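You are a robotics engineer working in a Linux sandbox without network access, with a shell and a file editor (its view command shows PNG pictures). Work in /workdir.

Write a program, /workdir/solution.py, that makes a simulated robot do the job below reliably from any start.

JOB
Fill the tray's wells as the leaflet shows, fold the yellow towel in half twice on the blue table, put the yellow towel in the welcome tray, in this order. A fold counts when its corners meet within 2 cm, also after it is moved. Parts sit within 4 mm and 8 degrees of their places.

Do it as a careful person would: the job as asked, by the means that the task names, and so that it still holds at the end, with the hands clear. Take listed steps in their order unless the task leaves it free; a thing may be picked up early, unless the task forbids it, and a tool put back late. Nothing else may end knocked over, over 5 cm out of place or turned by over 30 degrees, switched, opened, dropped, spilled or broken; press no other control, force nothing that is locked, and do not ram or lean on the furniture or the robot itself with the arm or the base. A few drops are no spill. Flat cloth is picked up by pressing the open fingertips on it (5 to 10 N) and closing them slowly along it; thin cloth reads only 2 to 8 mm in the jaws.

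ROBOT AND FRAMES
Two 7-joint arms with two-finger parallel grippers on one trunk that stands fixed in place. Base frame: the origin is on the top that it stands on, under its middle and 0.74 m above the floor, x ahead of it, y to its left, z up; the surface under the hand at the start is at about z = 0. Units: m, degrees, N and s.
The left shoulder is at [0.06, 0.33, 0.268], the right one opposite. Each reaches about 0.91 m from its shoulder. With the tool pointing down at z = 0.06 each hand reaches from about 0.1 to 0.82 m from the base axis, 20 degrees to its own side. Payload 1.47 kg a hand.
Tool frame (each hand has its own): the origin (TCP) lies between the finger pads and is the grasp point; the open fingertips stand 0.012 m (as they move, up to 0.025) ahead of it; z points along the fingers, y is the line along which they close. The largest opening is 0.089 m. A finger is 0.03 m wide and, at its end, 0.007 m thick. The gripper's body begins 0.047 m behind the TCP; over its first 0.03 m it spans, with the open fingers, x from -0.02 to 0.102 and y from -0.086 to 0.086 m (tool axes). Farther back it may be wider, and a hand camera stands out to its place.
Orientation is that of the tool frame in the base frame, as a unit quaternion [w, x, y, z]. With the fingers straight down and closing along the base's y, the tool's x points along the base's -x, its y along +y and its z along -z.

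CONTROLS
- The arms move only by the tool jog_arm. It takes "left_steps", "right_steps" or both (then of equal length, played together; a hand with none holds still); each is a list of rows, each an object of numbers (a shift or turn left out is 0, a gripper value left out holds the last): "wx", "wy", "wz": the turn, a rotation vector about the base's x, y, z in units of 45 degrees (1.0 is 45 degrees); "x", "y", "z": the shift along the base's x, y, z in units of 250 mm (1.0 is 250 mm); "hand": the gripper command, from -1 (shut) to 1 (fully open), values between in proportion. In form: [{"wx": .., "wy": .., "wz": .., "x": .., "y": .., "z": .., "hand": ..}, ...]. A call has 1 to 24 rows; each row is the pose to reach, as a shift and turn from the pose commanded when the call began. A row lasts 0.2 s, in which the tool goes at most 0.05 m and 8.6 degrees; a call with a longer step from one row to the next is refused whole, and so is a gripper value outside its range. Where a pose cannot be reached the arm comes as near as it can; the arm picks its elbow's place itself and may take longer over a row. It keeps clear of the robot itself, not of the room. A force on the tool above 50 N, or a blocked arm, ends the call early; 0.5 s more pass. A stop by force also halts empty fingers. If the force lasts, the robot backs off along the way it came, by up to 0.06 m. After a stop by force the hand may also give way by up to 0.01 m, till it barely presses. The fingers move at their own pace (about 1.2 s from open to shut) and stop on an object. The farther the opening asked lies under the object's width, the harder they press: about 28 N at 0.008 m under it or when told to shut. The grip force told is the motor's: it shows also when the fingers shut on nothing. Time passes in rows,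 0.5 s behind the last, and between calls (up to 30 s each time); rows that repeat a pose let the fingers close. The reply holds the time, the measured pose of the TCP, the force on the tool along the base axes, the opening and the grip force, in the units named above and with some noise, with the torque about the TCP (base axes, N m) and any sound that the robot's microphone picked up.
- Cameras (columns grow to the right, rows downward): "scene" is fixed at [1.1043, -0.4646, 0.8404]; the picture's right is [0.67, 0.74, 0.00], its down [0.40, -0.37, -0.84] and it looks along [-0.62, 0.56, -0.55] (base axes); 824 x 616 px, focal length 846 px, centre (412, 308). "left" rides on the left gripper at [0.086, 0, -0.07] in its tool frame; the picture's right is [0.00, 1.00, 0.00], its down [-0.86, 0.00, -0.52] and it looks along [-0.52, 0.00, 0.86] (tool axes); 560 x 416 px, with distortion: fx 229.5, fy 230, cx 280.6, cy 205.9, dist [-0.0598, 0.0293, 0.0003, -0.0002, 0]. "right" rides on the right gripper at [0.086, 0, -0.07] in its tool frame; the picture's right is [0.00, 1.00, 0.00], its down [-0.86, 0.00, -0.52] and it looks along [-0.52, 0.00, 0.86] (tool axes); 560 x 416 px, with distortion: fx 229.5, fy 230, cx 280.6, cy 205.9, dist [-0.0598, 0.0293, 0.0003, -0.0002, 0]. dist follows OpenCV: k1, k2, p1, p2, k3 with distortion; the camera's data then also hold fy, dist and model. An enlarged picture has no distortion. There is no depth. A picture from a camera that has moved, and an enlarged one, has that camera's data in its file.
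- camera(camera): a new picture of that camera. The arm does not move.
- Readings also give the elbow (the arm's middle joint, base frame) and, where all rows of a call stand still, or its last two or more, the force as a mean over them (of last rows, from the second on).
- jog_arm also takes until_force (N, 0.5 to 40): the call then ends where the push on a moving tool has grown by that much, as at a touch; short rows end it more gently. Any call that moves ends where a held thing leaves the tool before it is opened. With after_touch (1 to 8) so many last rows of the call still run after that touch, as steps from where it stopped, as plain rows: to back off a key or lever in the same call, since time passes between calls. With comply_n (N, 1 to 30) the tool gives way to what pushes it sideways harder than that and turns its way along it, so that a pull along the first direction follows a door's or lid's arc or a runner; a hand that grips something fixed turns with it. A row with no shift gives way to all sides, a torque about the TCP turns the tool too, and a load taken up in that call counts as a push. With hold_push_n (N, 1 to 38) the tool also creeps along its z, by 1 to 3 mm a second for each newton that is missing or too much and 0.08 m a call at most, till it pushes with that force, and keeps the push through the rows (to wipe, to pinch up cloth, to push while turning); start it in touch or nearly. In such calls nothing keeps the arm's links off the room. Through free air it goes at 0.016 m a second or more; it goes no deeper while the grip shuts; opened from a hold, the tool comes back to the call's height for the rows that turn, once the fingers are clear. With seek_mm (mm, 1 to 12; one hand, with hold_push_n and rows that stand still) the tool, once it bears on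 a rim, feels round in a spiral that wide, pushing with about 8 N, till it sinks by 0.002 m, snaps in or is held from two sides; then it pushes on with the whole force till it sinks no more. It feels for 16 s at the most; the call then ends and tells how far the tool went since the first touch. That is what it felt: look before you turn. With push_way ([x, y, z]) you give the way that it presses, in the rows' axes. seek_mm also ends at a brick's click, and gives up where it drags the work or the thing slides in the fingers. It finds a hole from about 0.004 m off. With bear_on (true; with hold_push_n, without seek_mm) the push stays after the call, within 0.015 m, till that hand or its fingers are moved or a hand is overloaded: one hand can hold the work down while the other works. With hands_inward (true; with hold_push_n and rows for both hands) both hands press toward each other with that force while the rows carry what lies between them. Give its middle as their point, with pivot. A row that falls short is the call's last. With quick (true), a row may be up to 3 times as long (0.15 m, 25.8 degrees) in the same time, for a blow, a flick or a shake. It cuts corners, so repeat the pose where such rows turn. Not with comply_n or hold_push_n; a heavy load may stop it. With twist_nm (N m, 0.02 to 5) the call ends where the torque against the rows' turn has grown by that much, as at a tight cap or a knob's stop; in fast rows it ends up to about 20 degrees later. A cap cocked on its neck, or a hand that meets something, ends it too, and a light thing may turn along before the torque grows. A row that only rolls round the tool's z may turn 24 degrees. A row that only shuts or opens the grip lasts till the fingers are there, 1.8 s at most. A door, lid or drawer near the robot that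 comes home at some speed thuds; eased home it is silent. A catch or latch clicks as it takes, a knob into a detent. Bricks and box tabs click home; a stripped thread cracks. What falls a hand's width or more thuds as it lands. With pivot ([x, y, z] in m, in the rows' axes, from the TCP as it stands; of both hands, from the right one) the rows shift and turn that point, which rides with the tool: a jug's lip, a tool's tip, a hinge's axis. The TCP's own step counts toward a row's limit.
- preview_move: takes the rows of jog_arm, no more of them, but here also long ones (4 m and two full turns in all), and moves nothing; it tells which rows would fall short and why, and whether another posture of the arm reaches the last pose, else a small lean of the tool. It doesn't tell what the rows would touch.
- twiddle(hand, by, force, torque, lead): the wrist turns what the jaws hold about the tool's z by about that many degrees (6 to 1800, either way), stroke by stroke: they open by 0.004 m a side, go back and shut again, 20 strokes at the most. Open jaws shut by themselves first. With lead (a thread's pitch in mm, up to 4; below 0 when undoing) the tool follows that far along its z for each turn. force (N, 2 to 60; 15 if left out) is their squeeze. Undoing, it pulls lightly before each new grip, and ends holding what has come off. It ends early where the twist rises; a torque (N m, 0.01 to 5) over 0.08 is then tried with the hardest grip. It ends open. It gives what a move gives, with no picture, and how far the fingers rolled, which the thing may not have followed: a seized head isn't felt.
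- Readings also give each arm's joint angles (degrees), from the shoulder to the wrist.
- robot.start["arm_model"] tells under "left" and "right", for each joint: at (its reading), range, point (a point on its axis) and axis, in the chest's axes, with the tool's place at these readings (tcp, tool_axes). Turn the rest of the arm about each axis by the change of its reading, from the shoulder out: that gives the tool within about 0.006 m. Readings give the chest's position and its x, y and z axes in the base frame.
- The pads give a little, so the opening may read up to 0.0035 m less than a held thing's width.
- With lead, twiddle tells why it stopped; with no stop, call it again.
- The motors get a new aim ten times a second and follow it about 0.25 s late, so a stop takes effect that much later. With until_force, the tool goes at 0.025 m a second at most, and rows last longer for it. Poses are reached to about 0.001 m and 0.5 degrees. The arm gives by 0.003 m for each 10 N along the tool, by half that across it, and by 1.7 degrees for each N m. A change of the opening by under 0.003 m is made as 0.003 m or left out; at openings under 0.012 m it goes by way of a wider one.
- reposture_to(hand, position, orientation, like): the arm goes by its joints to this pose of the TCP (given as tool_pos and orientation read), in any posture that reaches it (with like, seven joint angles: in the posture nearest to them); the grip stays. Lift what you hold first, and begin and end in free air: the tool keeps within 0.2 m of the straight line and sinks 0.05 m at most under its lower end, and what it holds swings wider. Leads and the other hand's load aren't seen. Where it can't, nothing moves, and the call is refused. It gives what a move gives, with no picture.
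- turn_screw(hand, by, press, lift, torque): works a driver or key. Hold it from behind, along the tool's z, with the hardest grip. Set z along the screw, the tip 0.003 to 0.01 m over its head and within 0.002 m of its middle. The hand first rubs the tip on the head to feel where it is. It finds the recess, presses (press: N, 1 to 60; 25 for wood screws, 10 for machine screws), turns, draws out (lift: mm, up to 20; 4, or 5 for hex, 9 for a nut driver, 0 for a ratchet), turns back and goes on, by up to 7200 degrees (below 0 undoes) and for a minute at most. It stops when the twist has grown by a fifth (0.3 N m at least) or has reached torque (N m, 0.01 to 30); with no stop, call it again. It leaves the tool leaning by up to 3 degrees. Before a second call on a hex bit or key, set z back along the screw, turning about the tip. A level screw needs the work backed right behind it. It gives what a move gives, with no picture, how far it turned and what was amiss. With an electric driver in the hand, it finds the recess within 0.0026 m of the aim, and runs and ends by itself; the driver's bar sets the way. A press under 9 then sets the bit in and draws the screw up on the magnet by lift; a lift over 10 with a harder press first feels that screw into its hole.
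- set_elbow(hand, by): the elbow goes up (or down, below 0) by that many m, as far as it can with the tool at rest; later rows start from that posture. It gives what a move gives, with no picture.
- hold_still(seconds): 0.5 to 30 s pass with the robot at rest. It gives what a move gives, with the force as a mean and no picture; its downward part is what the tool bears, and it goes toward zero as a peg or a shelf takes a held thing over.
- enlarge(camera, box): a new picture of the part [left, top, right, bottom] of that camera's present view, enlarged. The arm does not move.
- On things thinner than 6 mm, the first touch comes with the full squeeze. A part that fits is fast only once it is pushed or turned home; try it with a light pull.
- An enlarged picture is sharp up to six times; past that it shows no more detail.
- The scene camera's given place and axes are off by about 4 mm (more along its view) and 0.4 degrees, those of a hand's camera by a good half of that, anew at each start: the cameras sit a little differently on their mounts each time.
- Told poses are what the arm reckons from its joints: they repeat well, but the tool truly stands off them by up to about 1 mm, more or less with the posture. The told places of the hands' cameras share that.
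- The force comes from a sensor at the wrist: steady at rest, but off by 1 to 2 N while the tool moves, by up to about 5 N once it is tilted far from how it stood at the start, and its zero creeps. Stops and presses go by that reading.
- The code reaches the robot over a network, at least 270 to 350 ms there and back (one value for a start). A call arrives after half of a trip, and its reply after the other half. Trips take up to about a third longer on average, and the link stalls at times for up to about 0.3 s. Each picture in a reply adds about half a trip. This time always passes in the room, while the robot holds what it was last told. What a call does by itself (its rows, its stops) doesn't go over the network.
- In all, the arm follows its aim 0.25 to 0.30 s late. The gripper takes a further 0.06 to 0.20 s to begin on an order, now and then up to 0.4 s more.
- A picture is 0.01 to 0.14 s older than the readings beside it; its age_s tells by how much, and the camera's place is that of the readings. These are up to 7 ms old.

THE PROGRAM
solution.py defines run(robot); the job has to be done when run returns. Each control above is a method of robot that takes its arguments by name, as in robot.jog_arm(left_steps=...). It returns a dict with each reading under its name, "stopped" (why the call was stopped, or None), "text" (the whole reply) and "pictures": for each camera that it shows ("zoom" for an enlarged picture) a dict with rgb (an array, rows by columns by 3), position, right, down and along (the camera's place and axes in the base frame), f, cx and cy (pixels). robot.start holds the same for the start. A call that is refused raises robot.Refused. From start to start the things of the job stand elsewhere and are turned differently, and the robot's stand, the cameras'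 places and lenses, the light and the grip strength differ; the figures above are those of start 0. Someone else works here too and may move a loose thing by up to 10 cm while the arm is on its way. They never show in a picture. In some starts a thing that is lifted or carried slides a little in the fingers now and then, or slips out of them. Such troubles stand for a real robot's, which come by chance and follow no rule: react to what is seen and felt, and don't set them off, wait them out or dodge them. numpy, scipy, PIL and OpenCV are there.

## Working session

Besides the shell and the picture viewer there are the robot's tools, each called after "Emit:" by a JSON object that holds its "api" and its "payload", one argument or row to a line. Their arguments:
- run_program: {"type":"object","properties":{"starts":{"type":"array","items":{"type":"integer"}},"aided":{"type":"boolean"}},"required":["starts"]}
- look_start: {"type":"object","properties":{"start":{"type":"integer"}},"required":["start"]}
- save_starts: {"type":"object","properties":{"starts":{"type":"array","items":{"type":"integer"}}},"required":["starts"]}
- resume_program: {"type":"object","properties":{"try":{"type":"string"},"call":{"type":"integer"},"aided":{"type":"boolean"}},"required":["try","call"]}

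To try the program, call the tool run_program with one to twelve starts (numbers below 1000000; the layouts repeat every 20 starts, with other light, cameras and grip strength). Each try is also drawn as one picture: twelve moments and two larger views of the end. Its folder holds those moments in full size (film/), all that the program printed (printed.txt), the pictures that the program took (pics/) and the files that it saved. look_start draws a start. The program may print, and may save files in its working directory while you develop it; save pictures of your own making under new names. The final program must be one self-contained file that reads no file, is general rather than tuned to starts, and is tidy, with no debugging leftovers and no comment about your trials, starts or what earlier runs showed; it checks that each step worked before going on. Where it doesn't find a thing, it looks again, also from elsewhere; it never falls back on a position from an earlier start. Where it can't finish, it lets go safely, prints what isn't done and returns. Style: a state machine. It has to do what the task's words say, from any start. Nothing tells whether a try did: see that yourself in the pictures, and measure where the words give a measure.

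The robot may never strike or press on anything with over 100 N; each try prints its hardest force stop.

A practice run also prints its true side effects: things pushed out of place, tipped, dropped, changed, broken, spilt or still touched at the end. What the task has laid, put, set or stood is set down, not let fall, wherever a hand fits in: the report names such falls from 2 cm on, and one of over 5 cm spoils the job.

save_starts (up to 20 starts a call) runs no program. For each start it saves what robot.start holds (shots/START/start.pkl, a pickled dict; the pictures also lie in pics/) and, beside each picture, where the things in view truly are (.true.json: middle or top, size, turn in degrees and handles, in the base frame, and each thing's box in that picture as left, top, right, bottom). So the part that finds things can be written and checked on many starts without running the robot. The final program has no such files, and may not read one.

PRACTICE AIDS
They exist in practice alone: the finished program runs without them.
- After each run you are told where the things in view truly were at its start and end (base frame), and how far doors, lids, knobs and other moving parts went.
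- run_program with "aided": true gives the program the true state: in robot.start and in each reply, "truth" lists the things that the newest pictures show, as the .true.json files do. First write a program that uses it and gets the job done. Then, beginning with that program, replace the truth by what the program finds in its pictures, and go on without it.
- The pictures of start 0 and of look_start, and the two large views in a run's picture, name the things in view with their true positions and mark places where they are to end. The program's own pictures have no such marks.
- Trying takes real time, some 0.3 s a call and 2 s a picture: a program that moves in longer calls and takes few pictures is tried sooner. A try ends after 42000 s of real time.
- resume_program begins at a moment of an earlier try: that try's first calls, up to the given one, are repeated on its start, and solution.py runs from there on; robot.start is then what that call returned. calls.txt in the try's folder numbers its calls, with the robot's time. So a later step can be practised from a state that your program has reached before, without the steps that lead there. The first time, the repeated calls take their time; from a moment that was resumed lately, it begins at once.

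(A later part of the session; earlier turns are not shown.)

```bash
cd /workdir; cat dev/p7_towel.py
```

```text
from p6_parts import *
TUNE = dict(stagger=0.008, landing=0.026, press=4, carry_lean=0.0, first=0.01, short=0.03, lean=35.0)
#<
# ----------------------------------------------------------------------------
# Taking hold of cloth
# ----------------------------------------------------------------------------

HOLDS_CLOTH = 0.0015         # the least opening that cloth leaves in the jaws
ONE_LAYER = 0.0082           # the most that a single layer leaves

# The inner fingertip stays on the anchor while the outer one comes `inward` and rolls the cloth up against it.
# R: the tool's orientation; opening, closed: before and after; step: how much higher the inner fingertip stands
Pinch = namedtuple("Pinch", "anchor inward R opening closed step")


def pinch_pose(pinch, opening, height, lean=0.0):
    """The tool's pose with the inner fingertip at this height over the anchor; it leans its fingers inward."""
    lean += np.degrees(np.arctan2(pinch.step, max(opening, 0.03)))
    R = turn(lean * np.cross(at(pinch.inward, 0.0), UP)) @ pinch.R
    inner = np.sign(R[:2, 1] @ pinch.inward)
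    return Pose(at(pinch.anchor, height) - R @ [0.0, inner * opening / 2, tip_reach(opening)], R)


def pinch_path(pinch, then=()):
    hover = pinch_pose(pinch, pinch.opening, 0.08)
    return [hover] + polyline([hover, pinch_pose(pinch, pinch.opening, 0.005), pinch_pose(pinch, pinch.closed, 0.005), *then])


def forward_of(along):
    """The direction square to this one that points away from the robot."""
    return left_of(along) * -np.sign(along[1])


def corner_pinch(outline, tip, inward, pitch, opening=0.045):
    spot = outline.pinch_spot(tip, inward, opening)
    return Pinch(spot + opening / 2 * inward, inward, downward(heading(forward_of(inward)), pitch), opening, 0.005, 0.0)


class ClothHands:
    """Pinching cloth up from the table and laying it down again."""

    def __init__(self, body):
        self.body = body

    def holding(self):
        return [hand for hand in HANDS if HOLDS_CLOTH <= self.body.opening(hand) < 0.028]

    def check(self, hands):
        for hand in hands:
            if hand not in self.holding():
                raise Setback(f"the {hand} hand has lost the towel")

    def touch(self, pinches, force):
        for hand in pinches:
            here = self.body.pose(hand)
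            self.body.move({hand: Pose(at(here.p, 0.008), here.R)}, step=0.005, until_force=force)

    def play(self, rows, openings, **options):
        """Plays rows in which the jaws move along with the hands."""
        steps = {hand + "_steps": [{**row, "hand": self.body.grip_value(opening)} for row, opening in zip(rows[hand], openings[hand])]
                 for hand in rows}
        stopped = self.body.call("jog_arm", **steps, **options)["stopped"]
        if stopped:
            raise Setback(stopped.split(";")[0])

    def stroke(self, pinches, shares, depth=0.0, **options):
        """Takes the jaws through these shares of their stroke, with the inner fingertips at rest."""
        rows, openings = {}, {}
        for hand, pinch in pinches.items():
            openings[hand] = pinch.closed + np.array(shares) * (pinch.opening - pinch.closed)
            rows[hand] = self.body.rows(hand, [pinch_pose(pinch, opening, -depth) for opening in openings[hand]],
                                        here=pinch_pose(pinch, openings[hand][0], 0.0))
            if "hold_push_n" in options:
                openings[hand] = np.array(shares) * pinch.opening
                rows[hand] = [{**row, "z": 0.7 * row["z"]} for row in rows[hand]]
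        self.play(rows, openings, **options)

    def take(self, pinches, free_down_to=0.035):
        """Presses the open fingertips on the cloth and closes them along it."""
        self.body.move({hand: pinch_pose(pinch, pinch.opening, free_down_to) for hand, pinch in pinches.items()})
        self.touch(pinches, 5)
        rows = 1 + round(max(pinch.opening for pinch in pinches.values()) / 0.012)
        self.stroke(pinches, [1.0, *np.linspace(1.0, 0.0, rows), 0.0, 0.0], hold_push_n=8)

    def unroll(self, pinches, depth=0.0015):
        """Presses the fingertips on the cloth and opens them along it, which draws a pleat flat."""
        self.touch(pinches, 3)
        self.stroke(pinches, np.linspace(0.0, 1.0, 7), depth)

    def smooth(self, pinches):
        self.body.move({hand: pinch_pose(pinch, pinch.closed, 0.04) for hand, pinch in pinches.items()},
                       max(pinch.closed for pinch in pinches.values()))
        self.unroll(pinches)

    def close_on_end(self, grip):
        """Closes the jaws while the lower fingertip lifts the packet's end off the table's edge."""
        stations = np.linspace((*UNDER_THE_END[-1], grip.opening), (*GRIPPING, grip.closed), 8)
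        rows = self.body.rows("left", [lower_tip_at(grip, *station) for station in stations[1:]])
        self.play({"left": rows}, {"left": stations[1:, 3]})
        self.body.grip(["left"], 0.0)
        self.check(["left"])

    def follow(self, stations):
        """Carries the cloth through these poses, both hands in step if there are two."""
        self.body.jog({hand: [station[hand] for station in stations] for hand in stations[0]}, step=0.04)
        self.check(stations[0])

    def rise(self, hands, shift):
        self.body.move({hand: self.body.shifted(hand, shift) for hand in hands})


# ----------------------------------------------------------------------------
# States: the towel
# ----------------------------------------------------------------------------

FORWARD, LEFTWARD = np.eye(2)
# (x, z, pitch) of both hands: from hanging in front of the table, back over its edge and down
HANGING = (0.57, 0.34, 0.0)
HALF_LAID = [(0.57, 0.28, 0.0), (0.45, 0.23, 0.0), (0.36, 0.17, -6.0), (0.29, 0.13, -10.0)]
LAID = [(0.27, 0.12, -14.0), (0.215, 0.045, -20.0)]
# (y toward the hand's own side, z, pitch) of one hand: up over the table's far side, then back and down
TRAIL = [(-0.15, 0.36, 10.0), (-0.25, 0.57, 42.0), (-0.19, 0.51, 30.0), (0.0, 0.31, 5.0), (0.27, 0.05, 0.0)]
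CARRY_HEIGHT = 0.4           # the packet hangs clear of the parts from here
OVERHANG = 0.035             # how far the packet's open end is slid over the table's edge
# (x from the table's edge, z, lean) of the lower fingertip: round that end and up under it
UNDER_THE_END = [(0.052, 0.07, 25.0), (0.052, 0.0, 30.0), (0.046, -0.022, 38.0), (0.007, -0.032, 50.0), (0.005, 0.003, 48.0)]
GRIPPING = (-0.012, 0.022, 42.0)
PEELING = [(-0.04, 0.08, 35.0), (-0.12, 0.19, 15.0), (-0.15, 0.27, 0.0), (-0.15, CARRY_HEIGHT - 0.025, 0.0)]


def lower_tip_at(grip, out, z, lean, opening=None):
    """The pose of the hand that holds the packet's end, by its lower fingertip; it leans back from the packet."""
    return pinch_pose(grip._replace(anchor=grip.anchor + out * grip.inward), opening or grip.closed, z, -lean)


def reaching_under(grip):
    return [lower_tip_at(grip, *station, grip.opening) for station in UNDER_THE_END]


def peeling_off(grip):
    return [lower_tip_at(grip, *station) for station in (GRIPPING, *PEELING)]


def over_corner(corner, ahead):
    return Pose(at(corner - 0.015 * ahead, 0.11), downward(heading(ahead)))


class TowelStates:
    """The states that spread the towel, fold it twice and put it into the tray."""

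    def __init__(self, body, scene):
        self.body, self.scene = body, scene
        self.cloth = ClothHands(body)
        self.outline = None
        self.choice = None       # the corners to take and the hands' pitches there
        self.drawn_by = None     # the hand that has just drawn the towel out
        self.hangs = 0           # how often it was hung out since
        self.misses = 0          # the tips in a row by which it could not be drawn out
        self.ends = None         # the front corners (left, right) of the folded towel
        self.packet = None       # the twice folded towel, its axis toward the open end
        self.checkpoint = State.VIEW_TOWEL       # the state that looks at the towel anew after a setback
        self.tries = Counter()

    @property
    def centre(self):
        """The y about which the towel is worked, clear of the tray."""
        corners = placed(self.scene.tray, [at(TRAY_HALF * signs, 0.0) for signs in itertools.product((-1, 1), repeat=2)])
        return float(np.clip(corners[:, 1].min() - 0.36, -0.06, 0.0))

    @property
    def bed(self):
        """The middle of the tray's compartment for the towel."""
        return placed(self.scene.tray, [BED_MIDDLE, 0.0, 0.0])[:2]

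    def abreast(self, half_span, x, z, pitch):
        return {hand: lookout(self.centre + SIDE[hand] * half_span, x, z, pitch=pitch) for hand in HANDS}

    def go_both(self, plans, opening):
        self.body.side_by_side = True
        self.body.travel(plans, opening)

    def overview(self):
        """Finds the towel's outline from over the working place and, if it is not there, from farther along the table."""
        self.go_both({hand: [pose] for hand, pose in self.abreast(0.17, 0.45, 0.33, -15.0).items()}, 0.045)
        views = [self.scene.look(hand) for hand in HANDS]
        self.outline = Outline(views)
        for hand, pose in (("left", PARKED["left"]), ("right", lookout(-0.36))):
            if self.outline.area < 0.008 or SIDE[hand] * self.outline.middle[1] > 0.38:
                self.body.side_by_side = False
                views += filter(None, [self.scene.look_from(hand, pose)])
                self.outline = Outline(views)
        if self.outline.area < 0.008:
            raise GiveUp("the towel is not on the table")
        return self.outline

    def close_up(self, hand, spot, level=0.004):
        return Outline([self.scene.look(hand)], around(spot), level)

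    def view_towel(self):
        """Hangs the towel out by a long hem if one shows, else by its diagonal once that is drawn out."""
        self.checkpoint, self.packet = State.VIEW_TOWEL, None
        outline = self.overview()
        for left, right, flat in long_hems(outline, 0.095 if self.hangs == 1 else 0.045) if self.hangs < 4 else []:
            if self.choose(left, right):
                return State.FIRST_FOLD if flat and outline.area > 0.095 else State.SPREAD
        left, right = outline.farthest(LEFTWARD), outline.farthest(-LEFTWARD)
        if self.drawn_by and np.linalg.norm(left - right) > 0.49 and self.choose(left, right):
            return State.SPREAD
        return State.DRAW_OUT

    def start_over(self):
        """The towel is folded badly and has to be shaken out again."""
        self.hangs = 4
        return State.VIEW_TOWEL

    def choose(self, left, right):
        """Chooses these tips for the two hands. True if they can take them."""
        tips, along = {"left": left, "right": right}, unit(left - right)
        pitches = {hand: self.pitch_for(hand, tips[hand], -SIDE[hand] * along, alone=False) for hand in HANDS}
        self.choice = tips, pitches
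        return None not in pitches.values()

    def trail_path(self, hand):
        spots = [np.array([0.37, self.centre + SIDE[hand] * y, z]) for y, z, _ in TRAIL]
        stations = [Pose(spot, downward(azimuth(hand, spot), pitch)) for spot, (_, _, pitch) in zip(spots, TRAIL)]
        return stations[:1] + polyline(stations)

    def corner_path(self, hand, pinch, alone):
        """The way down to a pinch and up again; for one hand alone, on through drawing the towel out."""
        path = pinch_path(pinch, [pinch_pose(pinch, pinch.closed, 0.18 if alone else 0.1)])
        trail = self.trail_path(hand)
        return path + arc(hand, path[-1], trail[0]) + trail if alone else path

    def pitch_for(self, hand, tip, inward, alone):
        self.body.side_by_side = not alone
        for pitch in (0.0, -15.0, 15.0):
            pinch = corner_pinch(self.outline, tip, inward, pitch)
            room = hand_room(pinch_pose(pinch, pinch.opening, 0.005), pinch.opening, self.scene.pillars(None, False))
            if room > 0.0 and self.body.can_do(hand, self.corner_path(hand, pinch, alone)):
                return pitch
        return None

    def take_corners(self, tips, pitches, inwards, one_layer):
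        """Pinches the towel at these tips, each after a close look."""
        body = self.body
        pinches = {hand: corner_pinch(self.outline, tips[hand], inwards[hand], pitches[hand]) for hand in tips}
        body.travel({hand: self.corner_path(hand, pinch, alone=len(tips) == 1) for hand, pinch in pinches.items()}, 0.045)
        todo, openings = list(tips), dict.fromkeys(tips, 0.045)
        for attempt in range(4):
            for hand in todo:
                near = self.close_up(hand, tips[hand])
                corner = near.corner_near(tips[hand], 0.03)
                if not near.real.any() or np.linalg.norm(near.points[near.real] - tips[hand], axis=1).min() > 0.035:
                    raise Setback("the towel no longer lies as it did")
                pinches[hand] = corner_pinch(near, corner.p if corner else tips[hand], inwards[hand], pitches[hand], openings[hand])
            self.cloth.take({hand: pinches[hand] for hand in todo})
            doubled = [hand for hand in todo if one_layer and body.opening(hand) > ONE_LAYER and attempt < 2]
            todo = [hand for hand in todo if hand not in self.cloth.holding() or hand in doubled]
            if not todo:
                return
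            for hand in todo:
                openings[hand] += -0.008 if hand in doubled else 0.007
                if hand in doubled:
                    self.cloth.unroll({hand: pinches[hand]})
                body.grip([hand], openings[hand])
            body.move({hand: pinch_path(pinches[hand])[0] for hand in todo})
        raise Setback("the towel's corner could not be pinched")

    def draw_towel_out(self):
        """Lifts the towel by one tip, so that it falls open, and draws it out along the table."""
        outline = self.outline
        tips = ([outline.farthest(-SIDE[self.drawn_by] * LEFTWARD)] if self.drawn_by else []) + outline.tips()
        self.misses += 1
        for tip in np.roll(tips, 1 - self.misses, 0):
            inward = unit(outline.middle - tip + 1e-6 * LEFTWARD)
            for hand in HANDS if tip[1] > outline.middle[1] else HANDS[::-1]:
                pitch = self.pitch_for(hand, tip, inward, alone=True)
                if pitch is not None:
                    self.scene.park(OTHER[hand])
                    self.take_corners({hand: tip}, {hand: pitch}, {hand: inward}, one_layer=True)
                    self.misses = 0
                    return self.trail(hand)
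        raise Setback("no hand can reach a tip of the towel")

    def trail(self, hand):
        """Lifts what one hand holds till it hangs free, and lays it down toward that hand's side."""
        body, here, path = self.body, self.body.pose(hand), self.trail_path(hand)
        clear = CARRY_HEIGHT if apart(here, self.scene.tray) < 0.24 else 0.2
        self.cloth.follow([{hand: Pose(at(here.p, max(here.p[2], clear)), here.R)}])
< truncated lines 290-323 >
...([self.scene.look(hand) for hand in HANDS], Grid((0.45, self.centre), (0.24, 0.72), 0.001), 0.003)
        left, right = (outline.corner_near(np.array([0.45, self.centre + SIDE[hand] * TOWEL_LENGTH / 2]), 0.07) for hand in HANDS)
        if left is None or right is None or min(left.quality, right.quality) < 0.2:
            return None
        square = abs(np.linalg.norm(left.p - right.p) - TOWEL_LENGTH) < 0.03 and abs(left.p[0] - right.p[0]) < 0.05
        return (left.p, right.p) if square and outline.waviness(right, left) < 0.004 else None

    def make_first_fold(self):
        """Lays the hanging towel's lower half on the table and the held hem on the lower one."""
        half = self.hang_out(one_layer=True)
        self.cloth.follow([self.abreast(half, *station) for station in HALF_LAID + [(0.35, 0.115, 10.0)]])
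        hem = self.lower_hem()
        if hem is None:
            return self.lay_back(half, LAID)
        along = unit(hem[0] - hem[1])
        middle, ahead = np.mean(hem, 0) + TUNE["stagger"] * along, forward_of(along)
        R = downward(heading(ahead))
        self.cloth.follow([{hand: Pose(at(middle - back * ahead + SIDE[hand] * half * along, z), R) for hand in HANDS}
                           for back, z in ((0.08, 0.1), (0.04, 0.07), (0.018, 0.042))])
        laid = {hand: Pinch(middle - 0.018 * ahead + SIDE[hand] * (half - 0.0025) * along, -SIDE[hand] * along, R, 0.055, 0.005, 0.0)
                for hand in HANDS}
        self.cloth.unroll(laid)
        self.cloth.rise(HANDS, 0.03 * UP)
        self.cloth.smooth({hand: pinch._replace(anchor=pinch.anchor + 0.008 * pinch.inward, opening=0.06, closed=0.025)
                           for hand, pinch in laid.items()})
        self.cloth.rise(HANDS, 0.08 * UP)
        return State.CHECK_STRIP

    def check_strip(self):
        """Measures the once folded towel and finds the front corners of its ends."""
        self.checkpoint = State.CHECK_STRIP
        strip = rectangle_of(self.overview())
        print(f"strip: {strip.length:.3f} by {strip.width:.3f}, fill {strip.fill:.2f}")
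        if not strip.measures(TOWEL_LENGTH, TOWEL_WIDTH / 2):
            return self.start_over()
        ahead = forward_of(strip.along)
        self.ends = {hand: strip.corner(SIDE[hand] * strip.along, ahead) for hand in HANDS}
        self.go_both({hand: [over_corner(end, ahead)] for hand, end in self.ends.items()}, 0.06)
        for hand in HANDS:
            corner = self.close_up(hand, self.ends[hand], 0.006).corner_near(self.ends[hand], 0.03)
            if corner is None:
                return self.look_again(State.CHECK_STRIP)
            self.ends[hand] = corner.p
        return State.SECOND_FOLD

    def look_again(self, state):
        """The folded towel's corner is not where it was: it is measured anew, and every third time folded anew."""
        self.tries[state] += 1
        return state if self.tries[state] % 3 else self.start_over()

    def make_second_fold(self):
        """Scoops one end of the strip up and turns it over on to the other end."""
        body = self.body
        body.side_by_side = False
        for hand in HANDS:
            pinch, path = self.second_fold_plan(hand)
            if body.can_do(hand, pinch_path(pinch, path)):
                break
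        else:
            return self.start_over()
        self.scene.park(OTHER[hand])
        body.travel({hand: pinch_path(pinch, path)}, pinch.opening)
        start = self.ends[OTHER[hand]]
        if self.close_up(hand, start, 0.006).corner_near(start, 0.012) is None:
            return self.look_again(State.CHECK_STRIP)
        self.cloth.take({hand: pinch})
        self.cloth.check([hand])
        self.cloth.follow([{hand: pose} for pose in path])
        body.grip([hand], 0.04)
        self.cloth.rise([hand], at(0.07 * pinch.inward, 0.04))
        self.packet = Rectangle(self.ends[hand] - TOWEL_LENGTH / 4 * pinch.inward - TOWEL_WIDTH / 4 * forward_of(pinch.inward),
                                pinch.inward, TOWEL_LENGTH / 2, TOWEL_WIDTH / 2, 1.0)
        return State.CHECK_PACKET

    def second_fold_plan(self, hand):
        start, end = self.ends[OTHER[hand]], self.ends[hand]
        length, along = np.linalg.norm(end - start), unit(end - start)
        ahead = forward_of(along)
        start, R = start - 0.055 * ahead, downward(heading(ahead))
        stations = [(0.07, 0.08, 10), (0.13, 0.16, 25), (0.52 * length, 0.215, 40), (0.72 * length, 0.18, 48),
                    (length - TUNE["landing"] - 0.035, 0.11, 48), (length - TUNE["landing"], 0.045, 48)]
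        path = [Pose(at(start + way * along, z), turn(lean * np.cross(UP, at(along, 0.0))) @ R) for way, z, lean in stations]
        return Pinch(start + 0.056 * along, along, R, 0.06, 0.011, 0.004), path

    def measure_packet(self, level):
        """Finds the twice folded towel from above, near where it was. True if it has its size."""
        middle = self.packet.middle
        for yaw in (0.0, azimuth("left", middle), 90.0):
            view = self.scene.look_from("left", Pose(at(middle + 0.03 * direction(yaw), 0.23), downward(yaw, -12.0)))
            found = rectangle_of(Outline([view] if view else [], around(middle, 0.5), level))
            print(f"packet: {found.length:.3f} by {found.width:.3f}, fill {found.fill:.2f}")
            if found.measures(TOWEL_LENGTH / 2, TOWEL_WIDTH / 2):
                self.packet = found._replace(along=found.along * np.sign(found.along @ self.packet.along))
                return True
        return False

    def packet_is_there(self):
        return Outline([self.scene.look("left")], around(self.packet.middle, 0.4), 0.012).fills(self.packet)

    def check_packet(self):
        self.checkpoint = State.CHECK_PACKET
        if not self.measure_packet(0.012):
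            return self.start_over()
        ready = abs(self.packet.corner(self.packet.along, 0.0)[0] - TABLE_FRONT - OVERHANG) < 0.008 and self.packet.along[0] > 0.99
        return State.STOW if ready else State.SLIDE

    def slide_packet(self):
        """Presses on the packet's middle, turns its open end to the front and slides that over the table's edge."""
        body, packet = self.body, self.packet
        goal = np.array([TABLE_FRONT + OVERHANG - packet.length / 2, self.centre + 0.17])
        for side in (90.0, -90.0):
            start = Pose(at(packet.middle, 0.055), downward(heading(packet.along) + side))
            end = Pose(at(goal, 0.055), downward(side))
            path = [raised(start, 0.08)] + polyline([raised(start, 0.08), start, end, raised(end, 0.08)])
            if body.can_do("left", path):
                break
        else:
            return self.start_over()
        body.travel({"left": path}, 0.085)
        if not self.packet_is_there():
            return self.look_again(State.CHECK_PACKET)
        body.move({"left": start})
        self.cloth.touch(["left"], 3)
        here = body.pose("left")
        body.jog({"left": line(here, Pose(at(goal, here.p[2]), end.R), rows=20)}, hold_push_n=TUNE["press"])
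        self.cloth.rise(["left"], 0.1 * UP)
        self.packet = packet._replace(middle=goal, along=FORWARD)
        return State.CHECK_PACKET

    def has_room(self, path, opening):
        return min(hand_room(tool, opening, self.scene.pillars(None, False)) for tool in path) > 0.0

    def layings(self, grip, ahead=0.06):
        """Ways to lay the held packet into the tray, closed end first, as paths that begin with a view of the tray."""
        tray, hang, paths = self.scene.tray, self.packet.length - 0.028, []
        stations = [(-0.6 * hang, CARRY_HEIGHT - 0.06, 0.0), (-hang - TUNE["first"], hang + 0.05, TUNE["carry_lean"]),
                    (-hang + 0.03 - TUNE["first"], hang + 0.005, TUNE["carry_lean"]),
                    (-0.5 * hang, 0.55 * hang, 18.0), (-0.04, 0.065, TUNE["lean"]), (0.0, 0.028, TUNE["lean"])]
        for way in (tray.R[:2, 1], -tray.R[:2, 1]):
            R = turn([0.0, 0.0, heading(way) - heading(grip.inward)]) @ grip.R
            laid = grip._replace(anchor=self.bed + (self.packet.length / 2 - TUNE["short"]) * way, inward=way, R=R)
            path = [Pose(at(tray.p + ahead * R[:, 0], CARRY_HEIGHT), R)] + [lower_tip_at(laid, *station) for station in stations]
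            if self.has_room(path, 0.04) and self.body.can_do("left", [path[0]] + polyline(path)):
                paths.append(path)
        return paths

    def come_to_end(self):
        """Takes the left hand to the packet's end, if possible in a posture that lasts for the whole carry.

        Returns the grip and the laying that it is fit for.
        """
        anchor, options = np.array([TABLE_FRONT, self.packet.corner(self.packet.along, 0.0)[1]]), []
        for side in (90.0, -90.0):
            grip = Pinch(anchor, FORWARD, downward(side), FULL_OPENING, 0.01, 0.0)
            stations = reaching_under(grip) + peeling_off(grip)
            taking = stations[:1] + polyline(stations)
            for laying in self.layings(grip):
                options.insert(0, (grip, laying, taking + arc("left", taking[-1], laying[0]) + polyline(laying)))
                options.append((grip, laying, taking))
        for grip, laying, way in options:
            with contextlib.suppress(OutOfReach):
                if self.body.can_do("left", way):
                    self.body.travel({"left": way}, grip.opening)
                    return grip, laying
        raise OutOfReach("the left hand cannot take the folded towel to the tray")

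    def come_over_tray(self, grip, laying):
        """Takes the hanging packet over the tray, wherever that now is. Returns the path that lays it."""
        scene = self.scene
        for ahead in (0.14, -0.02, 0.06, 0.14, 0.06):
            planned_for, seen, facing = scene.tray, False, -laying[0].R[:, 0]
            with contextlib.suppress(OutOfReach):
                self.body.travel({"left": [laying[0]] + polyline(laying)})
                seen, facing = scene.see_tray(scene.look("left")), -facing
            self.cloth.check(["left"])
            if seen and apart(scene.tray, planned_for) < 0.015:
                return [compose(scene.tray, compose(inverse(planned_for), pose)) for pose in laying[1:]]
            options = self.layings(grip, 0.06 if seen else ahead)
            if not options:
                break
            laying = max(options, key=lambda option: option[0].R[:, 0] @ facing)
        raise Setback("the towel could not be brought over the tray")

    def stow_packet(self):
        """Takes the packet's overhanging end by its faces, carries it hanging and lays it into the tray."""
        body = self.body
        grip, laying = self.come_to_end()
        if not self.packet_is_there():
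            return self.look_again(State.CHECK_PACKET)
        body.jog({"left": reaching_under(grip)[1:]}, step=0.015)
        self.cloth.close_on_end(grip)
        self.cloth.follow([{"left": pose} for pose in peeling_off(grip)[1:]])
        path = self.come_over_tray(grip, laying)
        self.cloth.follow([{"left": pose} for pose in path])
        outward = unit(-path[-1].R[:2, 2])
        body.grip(["left"], 0.04)
        body.jog({"left": [body.shifted("left", at(0.028 * outward, z)) for z in (0.03, 0.12)]}, step=0.02)
        self.packet = self.packet._replace(middle=self.bed, along=outward)
        return State.CHECK_STOWED

    def check_stowed(self):
        self.measure_packet(TRAY_FLOOR + 0.014)
        return State.DONE

    def recover(self):
        """After a setback: what is still held of the towel is laid on the table, and the hands rise."""
        body = self.body
        body.call("hold_still", seconds=0.5)
        high = [hand for hand in self.cloth.holding() if body.pose(hand).p[2] > 0.08]
        if len(high) == 2:
            return self.lay_back(apart(body.pose("left"), body.pose("right")) / 2 - 0.005, HALF_LAID[2:-1] + LAID)
        free = [hand for hand in HANDS if hand not in high]
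        body.grip(free, 0.05)
        low = [hand for hand in free if body.pose(hand).p[2] < 0.12]
        if low:
            self.cloth.rise(low, 0.09 * UP)
        body.side_by_side = False
        for hand in high:
            self.scene.park(OTHER[hand])
            return self.trail(hand)
        return self.checkpoint if self.checkpoint is State.VIEW_TOWEL else self.look_again(self.checkpoint)


# ----------------------------------------------------------------------------
# The state machine
# ----------------------------------------------------------------------------

MOST_VISITS = {State.VIEW_TOWEL: 30, State.RECOVER: 30}


class Job:
    """Runs the states till the job is done or cannot be."""

    def __init__(self, robot, start):
        self.body = Body(robot)
        self.scene = Scene(self.body, start)
        self.parts = PartStates(self.body, self.scene)
        self.towel = TowelStates(self.body, self.scene)
        self.stage = self.parts
        self.visits = Counter()

    def step(self, state):
        self.visits[state] += 1
        if self.visits[state] > MOST_VISITS.get(state, 90):
            raise GiveUp(f"the step {state.name} was tried too often")
        if state is not State.RECOVER:
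            self.stage = self.parts if hasattr(self.parts, state.value) else self.towel
        try:
            return getattr(self.stage, state.value)()
        except Setback as setback:
            print(f"{state.name}: {setback}")
            if state is State.RECOVER:
                self.let_go()
            return State.RECOVER

    def let_go(self):
        """Lowers what the hands hold till it rests on the table, opens them and lifts them clear."""
        body = self.body
        held = {hand: body.pose(hand) for hand in HANDS if body.grip_force(hand) > 5.0}
        with contextlib.suppress(Setback):
            if held:
                body.move({hand: Pose(np.array([min(pose.p[0], 0.4), pose.p[1], 0.04]), pose.R) for hand, pose in held.items()},
                          until_force=3)
        for hand in HANDS:
            with contextlib.suppress(Setback):
                body.grip([hand], body.opening(hand) + 0.02)
                body.move({hand: body.shifted(hand, max(0.0, 0.16 - body.pose(hand).p[2]) * UP)})

    def not_done(self):
        return ([f"the {part.name} is not in its well" for part in self.scene.empty()]
                + ["the towel is not folded twice"] * (self.towel.packet is None) + ["the towel is not in the tray"])

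    def run(self):
        state = State.SURVEY
        try:
            while state is not State.DONE:
                state = self.step(state)
        except GiveUp as reason:
            self.let_go()
            print(f"Stopped, since {reason}. Not done: {'; '.join(self.not_done())}.")
        else:
            print("The wells are filled, and the towel lies folded in the tray.")


def run(robot):
    Job(robot, robot.start).run()
```

```bash
cd /workdir; sed -n 286,328p dev/p7_towel.py; cat dev/x26.py; cat dev/dbg.py; sed -n 1,30p dev/x24.py; cat dev/queue.txt
```

```text
        """Lifts what one hand holds till it hangs free, and lays it down toward that hand's side."""
        body, here, path = self.body, self.body.pose(hand), self.trail_path(hand)
        clear = CARRY_HEIGHT if apart(here, self.scene.tray) < 0.24 else 0.2
        self.cloth.follow([{hand: Pose(at(here.p, max(here.p[2], clear)), here.R)}])
        body.travel({hand: path})
        self.cloth.follow([{hand: pose} for pose in path[1:]])
        body.grip([hand], 0.05)
        self.cloth.rise([hand], 0.1 * UP)
        self.drawn_by, self.hangs = hand, 0
        return State.VIEW_TOWEL

    def hang_out(self, one_layer):
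        """Takes the chosen corners and hangs the towel out taut. Returns half the hands' span."""
        body = self.body
        tips, pitches = self.choice
        along = unit(tips["left"] - tips["right"])
        self.hangs += 1
        self.drawn_by = None
        self.take_corners(tips, pitches, {hand: -SIDE[hand] * along for hand in HANDS}, one_layer)
        half = max(0.1, apart(body.pose("left"), body.pose("right")) / 2 - 0.005)
        self.cloth.follow([{hand: body.shifted(hand, 0.07 * UP) for hand in HANDS},
                           self.abreast(half, 0.45, 0.3, 0.0), self.abreast(half, *HANGING)])
        body.move(self.abreast(0.3, *HANGING), until_force=2)
        self.cloth.check(HANDS)
        return apart(body.pose("left"), body.pose("right")) / 2 - 0.002

    def lay_back(self, half, stations):
        self.cloth.follow([self.abreast(half - 0.4 * max(0.0, half - 0.23) * (x < 0.3), x, z, pitch) for x, z, pitch in stations])
        self.body.grip(HANDS, 0.05)
        self.cloth.rise(HANDS, [-0.01, 0.0, 0.08])
        return State.VIEW_TOWEL

    def spread_towel(self):
        return self.lay_back(self.hang_out(one_layer=False), HALF_LAID[:-1] + LAID)

    def lower_hem(self):
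        """The ends (left, right) of the hem that lies on the table under the hands, if it is whole and flat."""
        outline = Outline([self.scene.look(hand) for hand in HANDS], Grid((0.45, self.centre), (0.24, 0.72), 0.001), 0.003)
        left, right = (outline.corner_near(np.array([0.45, self.centre + SIDE[hand] * TOWEL_LENGTH / 2]), 0.07) for hand in HANDS)
        if left is None or right is None or min(left.quality, right.quality) < 0.2:
            return None
        square = abs(np.linalg.norm(left.p - right.p) - TOWEL_LENGTH) < 0.03 and abs(left.p[0] - right.p[0]) < 0.05
        return (left.p, right.p) if square and outline.waviness(right, left) < 0.004 else None
from go import *
def layers(s,T,order,side):
    C=np.array(s.thing('towel')['own_corners'])[order]*1000; A=np.array([T.packet.along,side*left_of(T.packet.along)])
    D=np.linalg.norm(C[:,None,:2]-C[:,:2],axis=2).max(); L=(C[:,:2]-C[0,:2])@A.T
    return 'D%.0f '%D+' '.join('%d,%d,%d'%(*l.round(),c[2]) for l,c in zip(L,C))
def corner_looks(s,job,side,z):
    T=job.towel; P=T.packet; hem=side*left_of(P.along); c=P.corner(P.along,hem); out=unit(P.along+hem); s.corner_zoom=True
    for yaw in (heading(out),heading(hem),heading(P.along)):
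        pose=Pose(at(c+0.05*out-0.086*direction(yaw),z),downward(yaw))
        if T.has_room([pose],0.06) and job.body.can_do('left',[pose]) and job.scene.look_from('left',pose): break
    s.corner_zoom=False
def run(robot):
    n=start_no(); names=['B1','B2','B3']; p7_towel.TUNE['lay']=names[n%3]
    s,job=fresh(robot); T=job.towel; state=State.SURVEY; k=0
    drive(s,job,state,stop=(State.STOW,),seconds=5400)
    if T.packet is None: return
    side=-np.sign(T.packet.along[1]); corner_looks(s,job,side,0.115)
    order=np.argsort(np.array(s.thing('towel')['own_corners'])[:,2]); print('pre',layers(s,T,order,side))
    follow=T.cloth.follow
    def stepwise(stations):
        if len(stations)!=5: return follow(stations)
        for st in stations:
            follow([st]); s.zoom(np.array(s.last['left_tool_pos'])-[0,0,0.07],0.16)
    while k<5 and time.time()-s.t0<6300:
        p7_towel.TUNE['lay']=names[(n+k)%3]; T.cloth.follow=stepwise if k==2 else follow; k+=1; s.log('#','STOW',s.n); s.corner_zoom=False
        try:
            nxt=T.stow_packet()
            if nxt is not State.CHECK_STOWED: print('stow >',nxt.name); break
            s.log('#','CHECK_STOWED',s.n); ok=T.measure_packet(TRAY_FLOOR+0.014); corner_looks(s,job,side,0.125)
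            loc=job.scene.tray.R[:2,:2].T@(T.packet.middle-T.bed)*1000
            print(p7_towel.TUNE['lay'],layers(s,T,order,side),'at %d,%d'%(loc[0],(T.packet.middle-T.bed)@T.packet.along*1000),round(time.time()-s.t0))
            s.zoom(at(T.bed,0.04),0.13)
            if not ok: break
        except Setback as e: print(e); break
        except Exception: print(traceback.format_exc()[-600:]); break
import time, numpy as np, pickle, json, os
class Spy:
    """dev wrapper: logs every call to log.txt, keeps truth"""
    def __init__(s,robot):
        s._r=robot; s.start=robot.start; s.Refused=robot.Refused; s.t0=time.time(); s.f=open('log.txt','w'); s.truth={}; s.n=0; s.last=robot.start; s._tr(robot.start); s.lastpic=None
    def _tr(s,r):
        for t in r.get('truth') or []: s.truth[t['name']]=t
    def thing(s,n): return next(t for k,t in s.truth.items() if n in k)
    def log(s,*a): print(*a,file=s.f,flush=True)
    def __getattr__(s,name):
        def f(**k):
            s.n+=1
            d={a:(len(v) if a.endswith('steps') else v) for a,v in k.items() if a not in('like','orientation','position')}
            try: r=getattr(s._r,name)(**k)
            except s.Refused as e: s.log(s.n,name,d,'REFUSED',e); raise
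            s._tr(r); x=''
            if 'left_tool_pos' in r:
                s.last=r
                for h in ('left','right'):
                    if h+'_steps' in k or k.get('hand')==h: x+=f" |{h[0]} {r[h+'_tool_pos']} o={r[h+'_opening']} F={r[h+'_ft_force']} e={r[h+'_elbow'][0]:.2f}"
            ex=[l[:150] for l in r['text'].split('\n') if any(w in l for w in ['reach','sound','heard','short','stopped','first touch','hardest'])]
            s.log(f"{s.n} t={s.last['t']:.0f}/{time.time()-s.t0:.0f}",name,d,x,*ex)
            if r.get('pictures') and r.get('truth'):
                import glob
                fs=sorted(glob.glob('pics/*.png'))
                if fs: json.dump(r['truth'],open(fs[-1].replace('.png','.true.json'),'w'))
            if s.corner_zoom and name=='camera' and k['camera']!='scene': s.zoom_corner(k['camera'],r)
            if s.watch and name=='jog_arm': s.zoom(s.last[s.watch+'_tool_pos'])
            return r
        return f
    corner_zoom=False
    def zoom_corner(s,cam,r):
        from p2_view import View
        try: C=np.array(s.thing('towel')['own_corners'])
        except StopIteration: return
        v=View(r['pictures'][cam]); d=np.linalg.norm(C-v.position,axis=1); p=C[d<d.min()+0.05].mean(0)
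        if d.min()<0.26 and v.sees(p,30):
            c=np.clip(v.project(p),[72,54],[488,362]); s.enlarge(camera=cam,box=[int(c[0]-72),int(c[1]-54),int(c[0]+72),int(c[1]+54)])
    watch=None; scene=None; half=0.15
    def zoom(s,p,half=None):
        from p2_view import View
        if s.scene is None: s.scene=View(s.camera(camera='scene')['pictures']['scene'])
        v=s.scene; p=np.array(p)-[0,0,0.03]; c=v.project(p); h=(half or s.half)*v.focal[0]/np.linalg.norm(p-v.position)
        c=np.clip(c,[h*4/3,h],[824-h*4/3,616-h])
        s.enlarge(camera='scene',box=[int(c[0]-h*4/3),int(c[1]-h),int(c[0]+h*4/3),int(c[1]+h)])
        try: s.log('[C',(np.array(s.thing('towel')['own_corners'])*1000).round().astype(int).tolist())
        except StopIteration: pass
    def towel(s,m='',cam='scene',show=True):
        s.camera(camera=cam); t=s.thing('towel'); C=np.array(t['own_corners'])
        msg=f"[{s.last['t']:.0f}/{time.time()-s.t0:.0f}] {m} C={(C*1000).round().astype(int).tolist()} open={t['lies_open']} top={t['top_z']} o={s.last['left_opening']},{s.last['right_opening']}"
        s.log(msg)
        if show: print(msg,flush=True)
        return C
from go import *
def nxt_params():
    L=open('/workdir/dev/queue.txt').read().strip().split('\n'); open('/workdir/dev/queue.txt','w').write('\n'.join(L[1:])+'\n'); print(L[0]); return eval('dict(%s)'%L[0])
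def stepwise(s,T):
    def follow(stations):
        for st in stations:
            T.body.jog({h:[p] for h,p in st.items()},step=0.04)
            s.zoom(np.array(s.last['left_tool_pos'])-[0,0,0.03],0.13)
        T.cloth.check(stations[0])
    T.cloth.follow=follow
def run(robot):
    p7_towel.TUNE.update(nxt_params())
    s,job=resumed(robot); T=job.towel
    C=np.array(s.thing('towel')['own_corners'])[:,:2].mean(0)
    T.packet=Rectangle(C-[0.08,0.125],np.array([0.,1.]),0.257,0.165,1.0)
    stepwise(s,T)
    drive(s,job,State.CHECK_PACKET,stop=(State.CHECK_STOWED,State.VIEW_TOWEL),limit=3)
    print(cstr(s))
```

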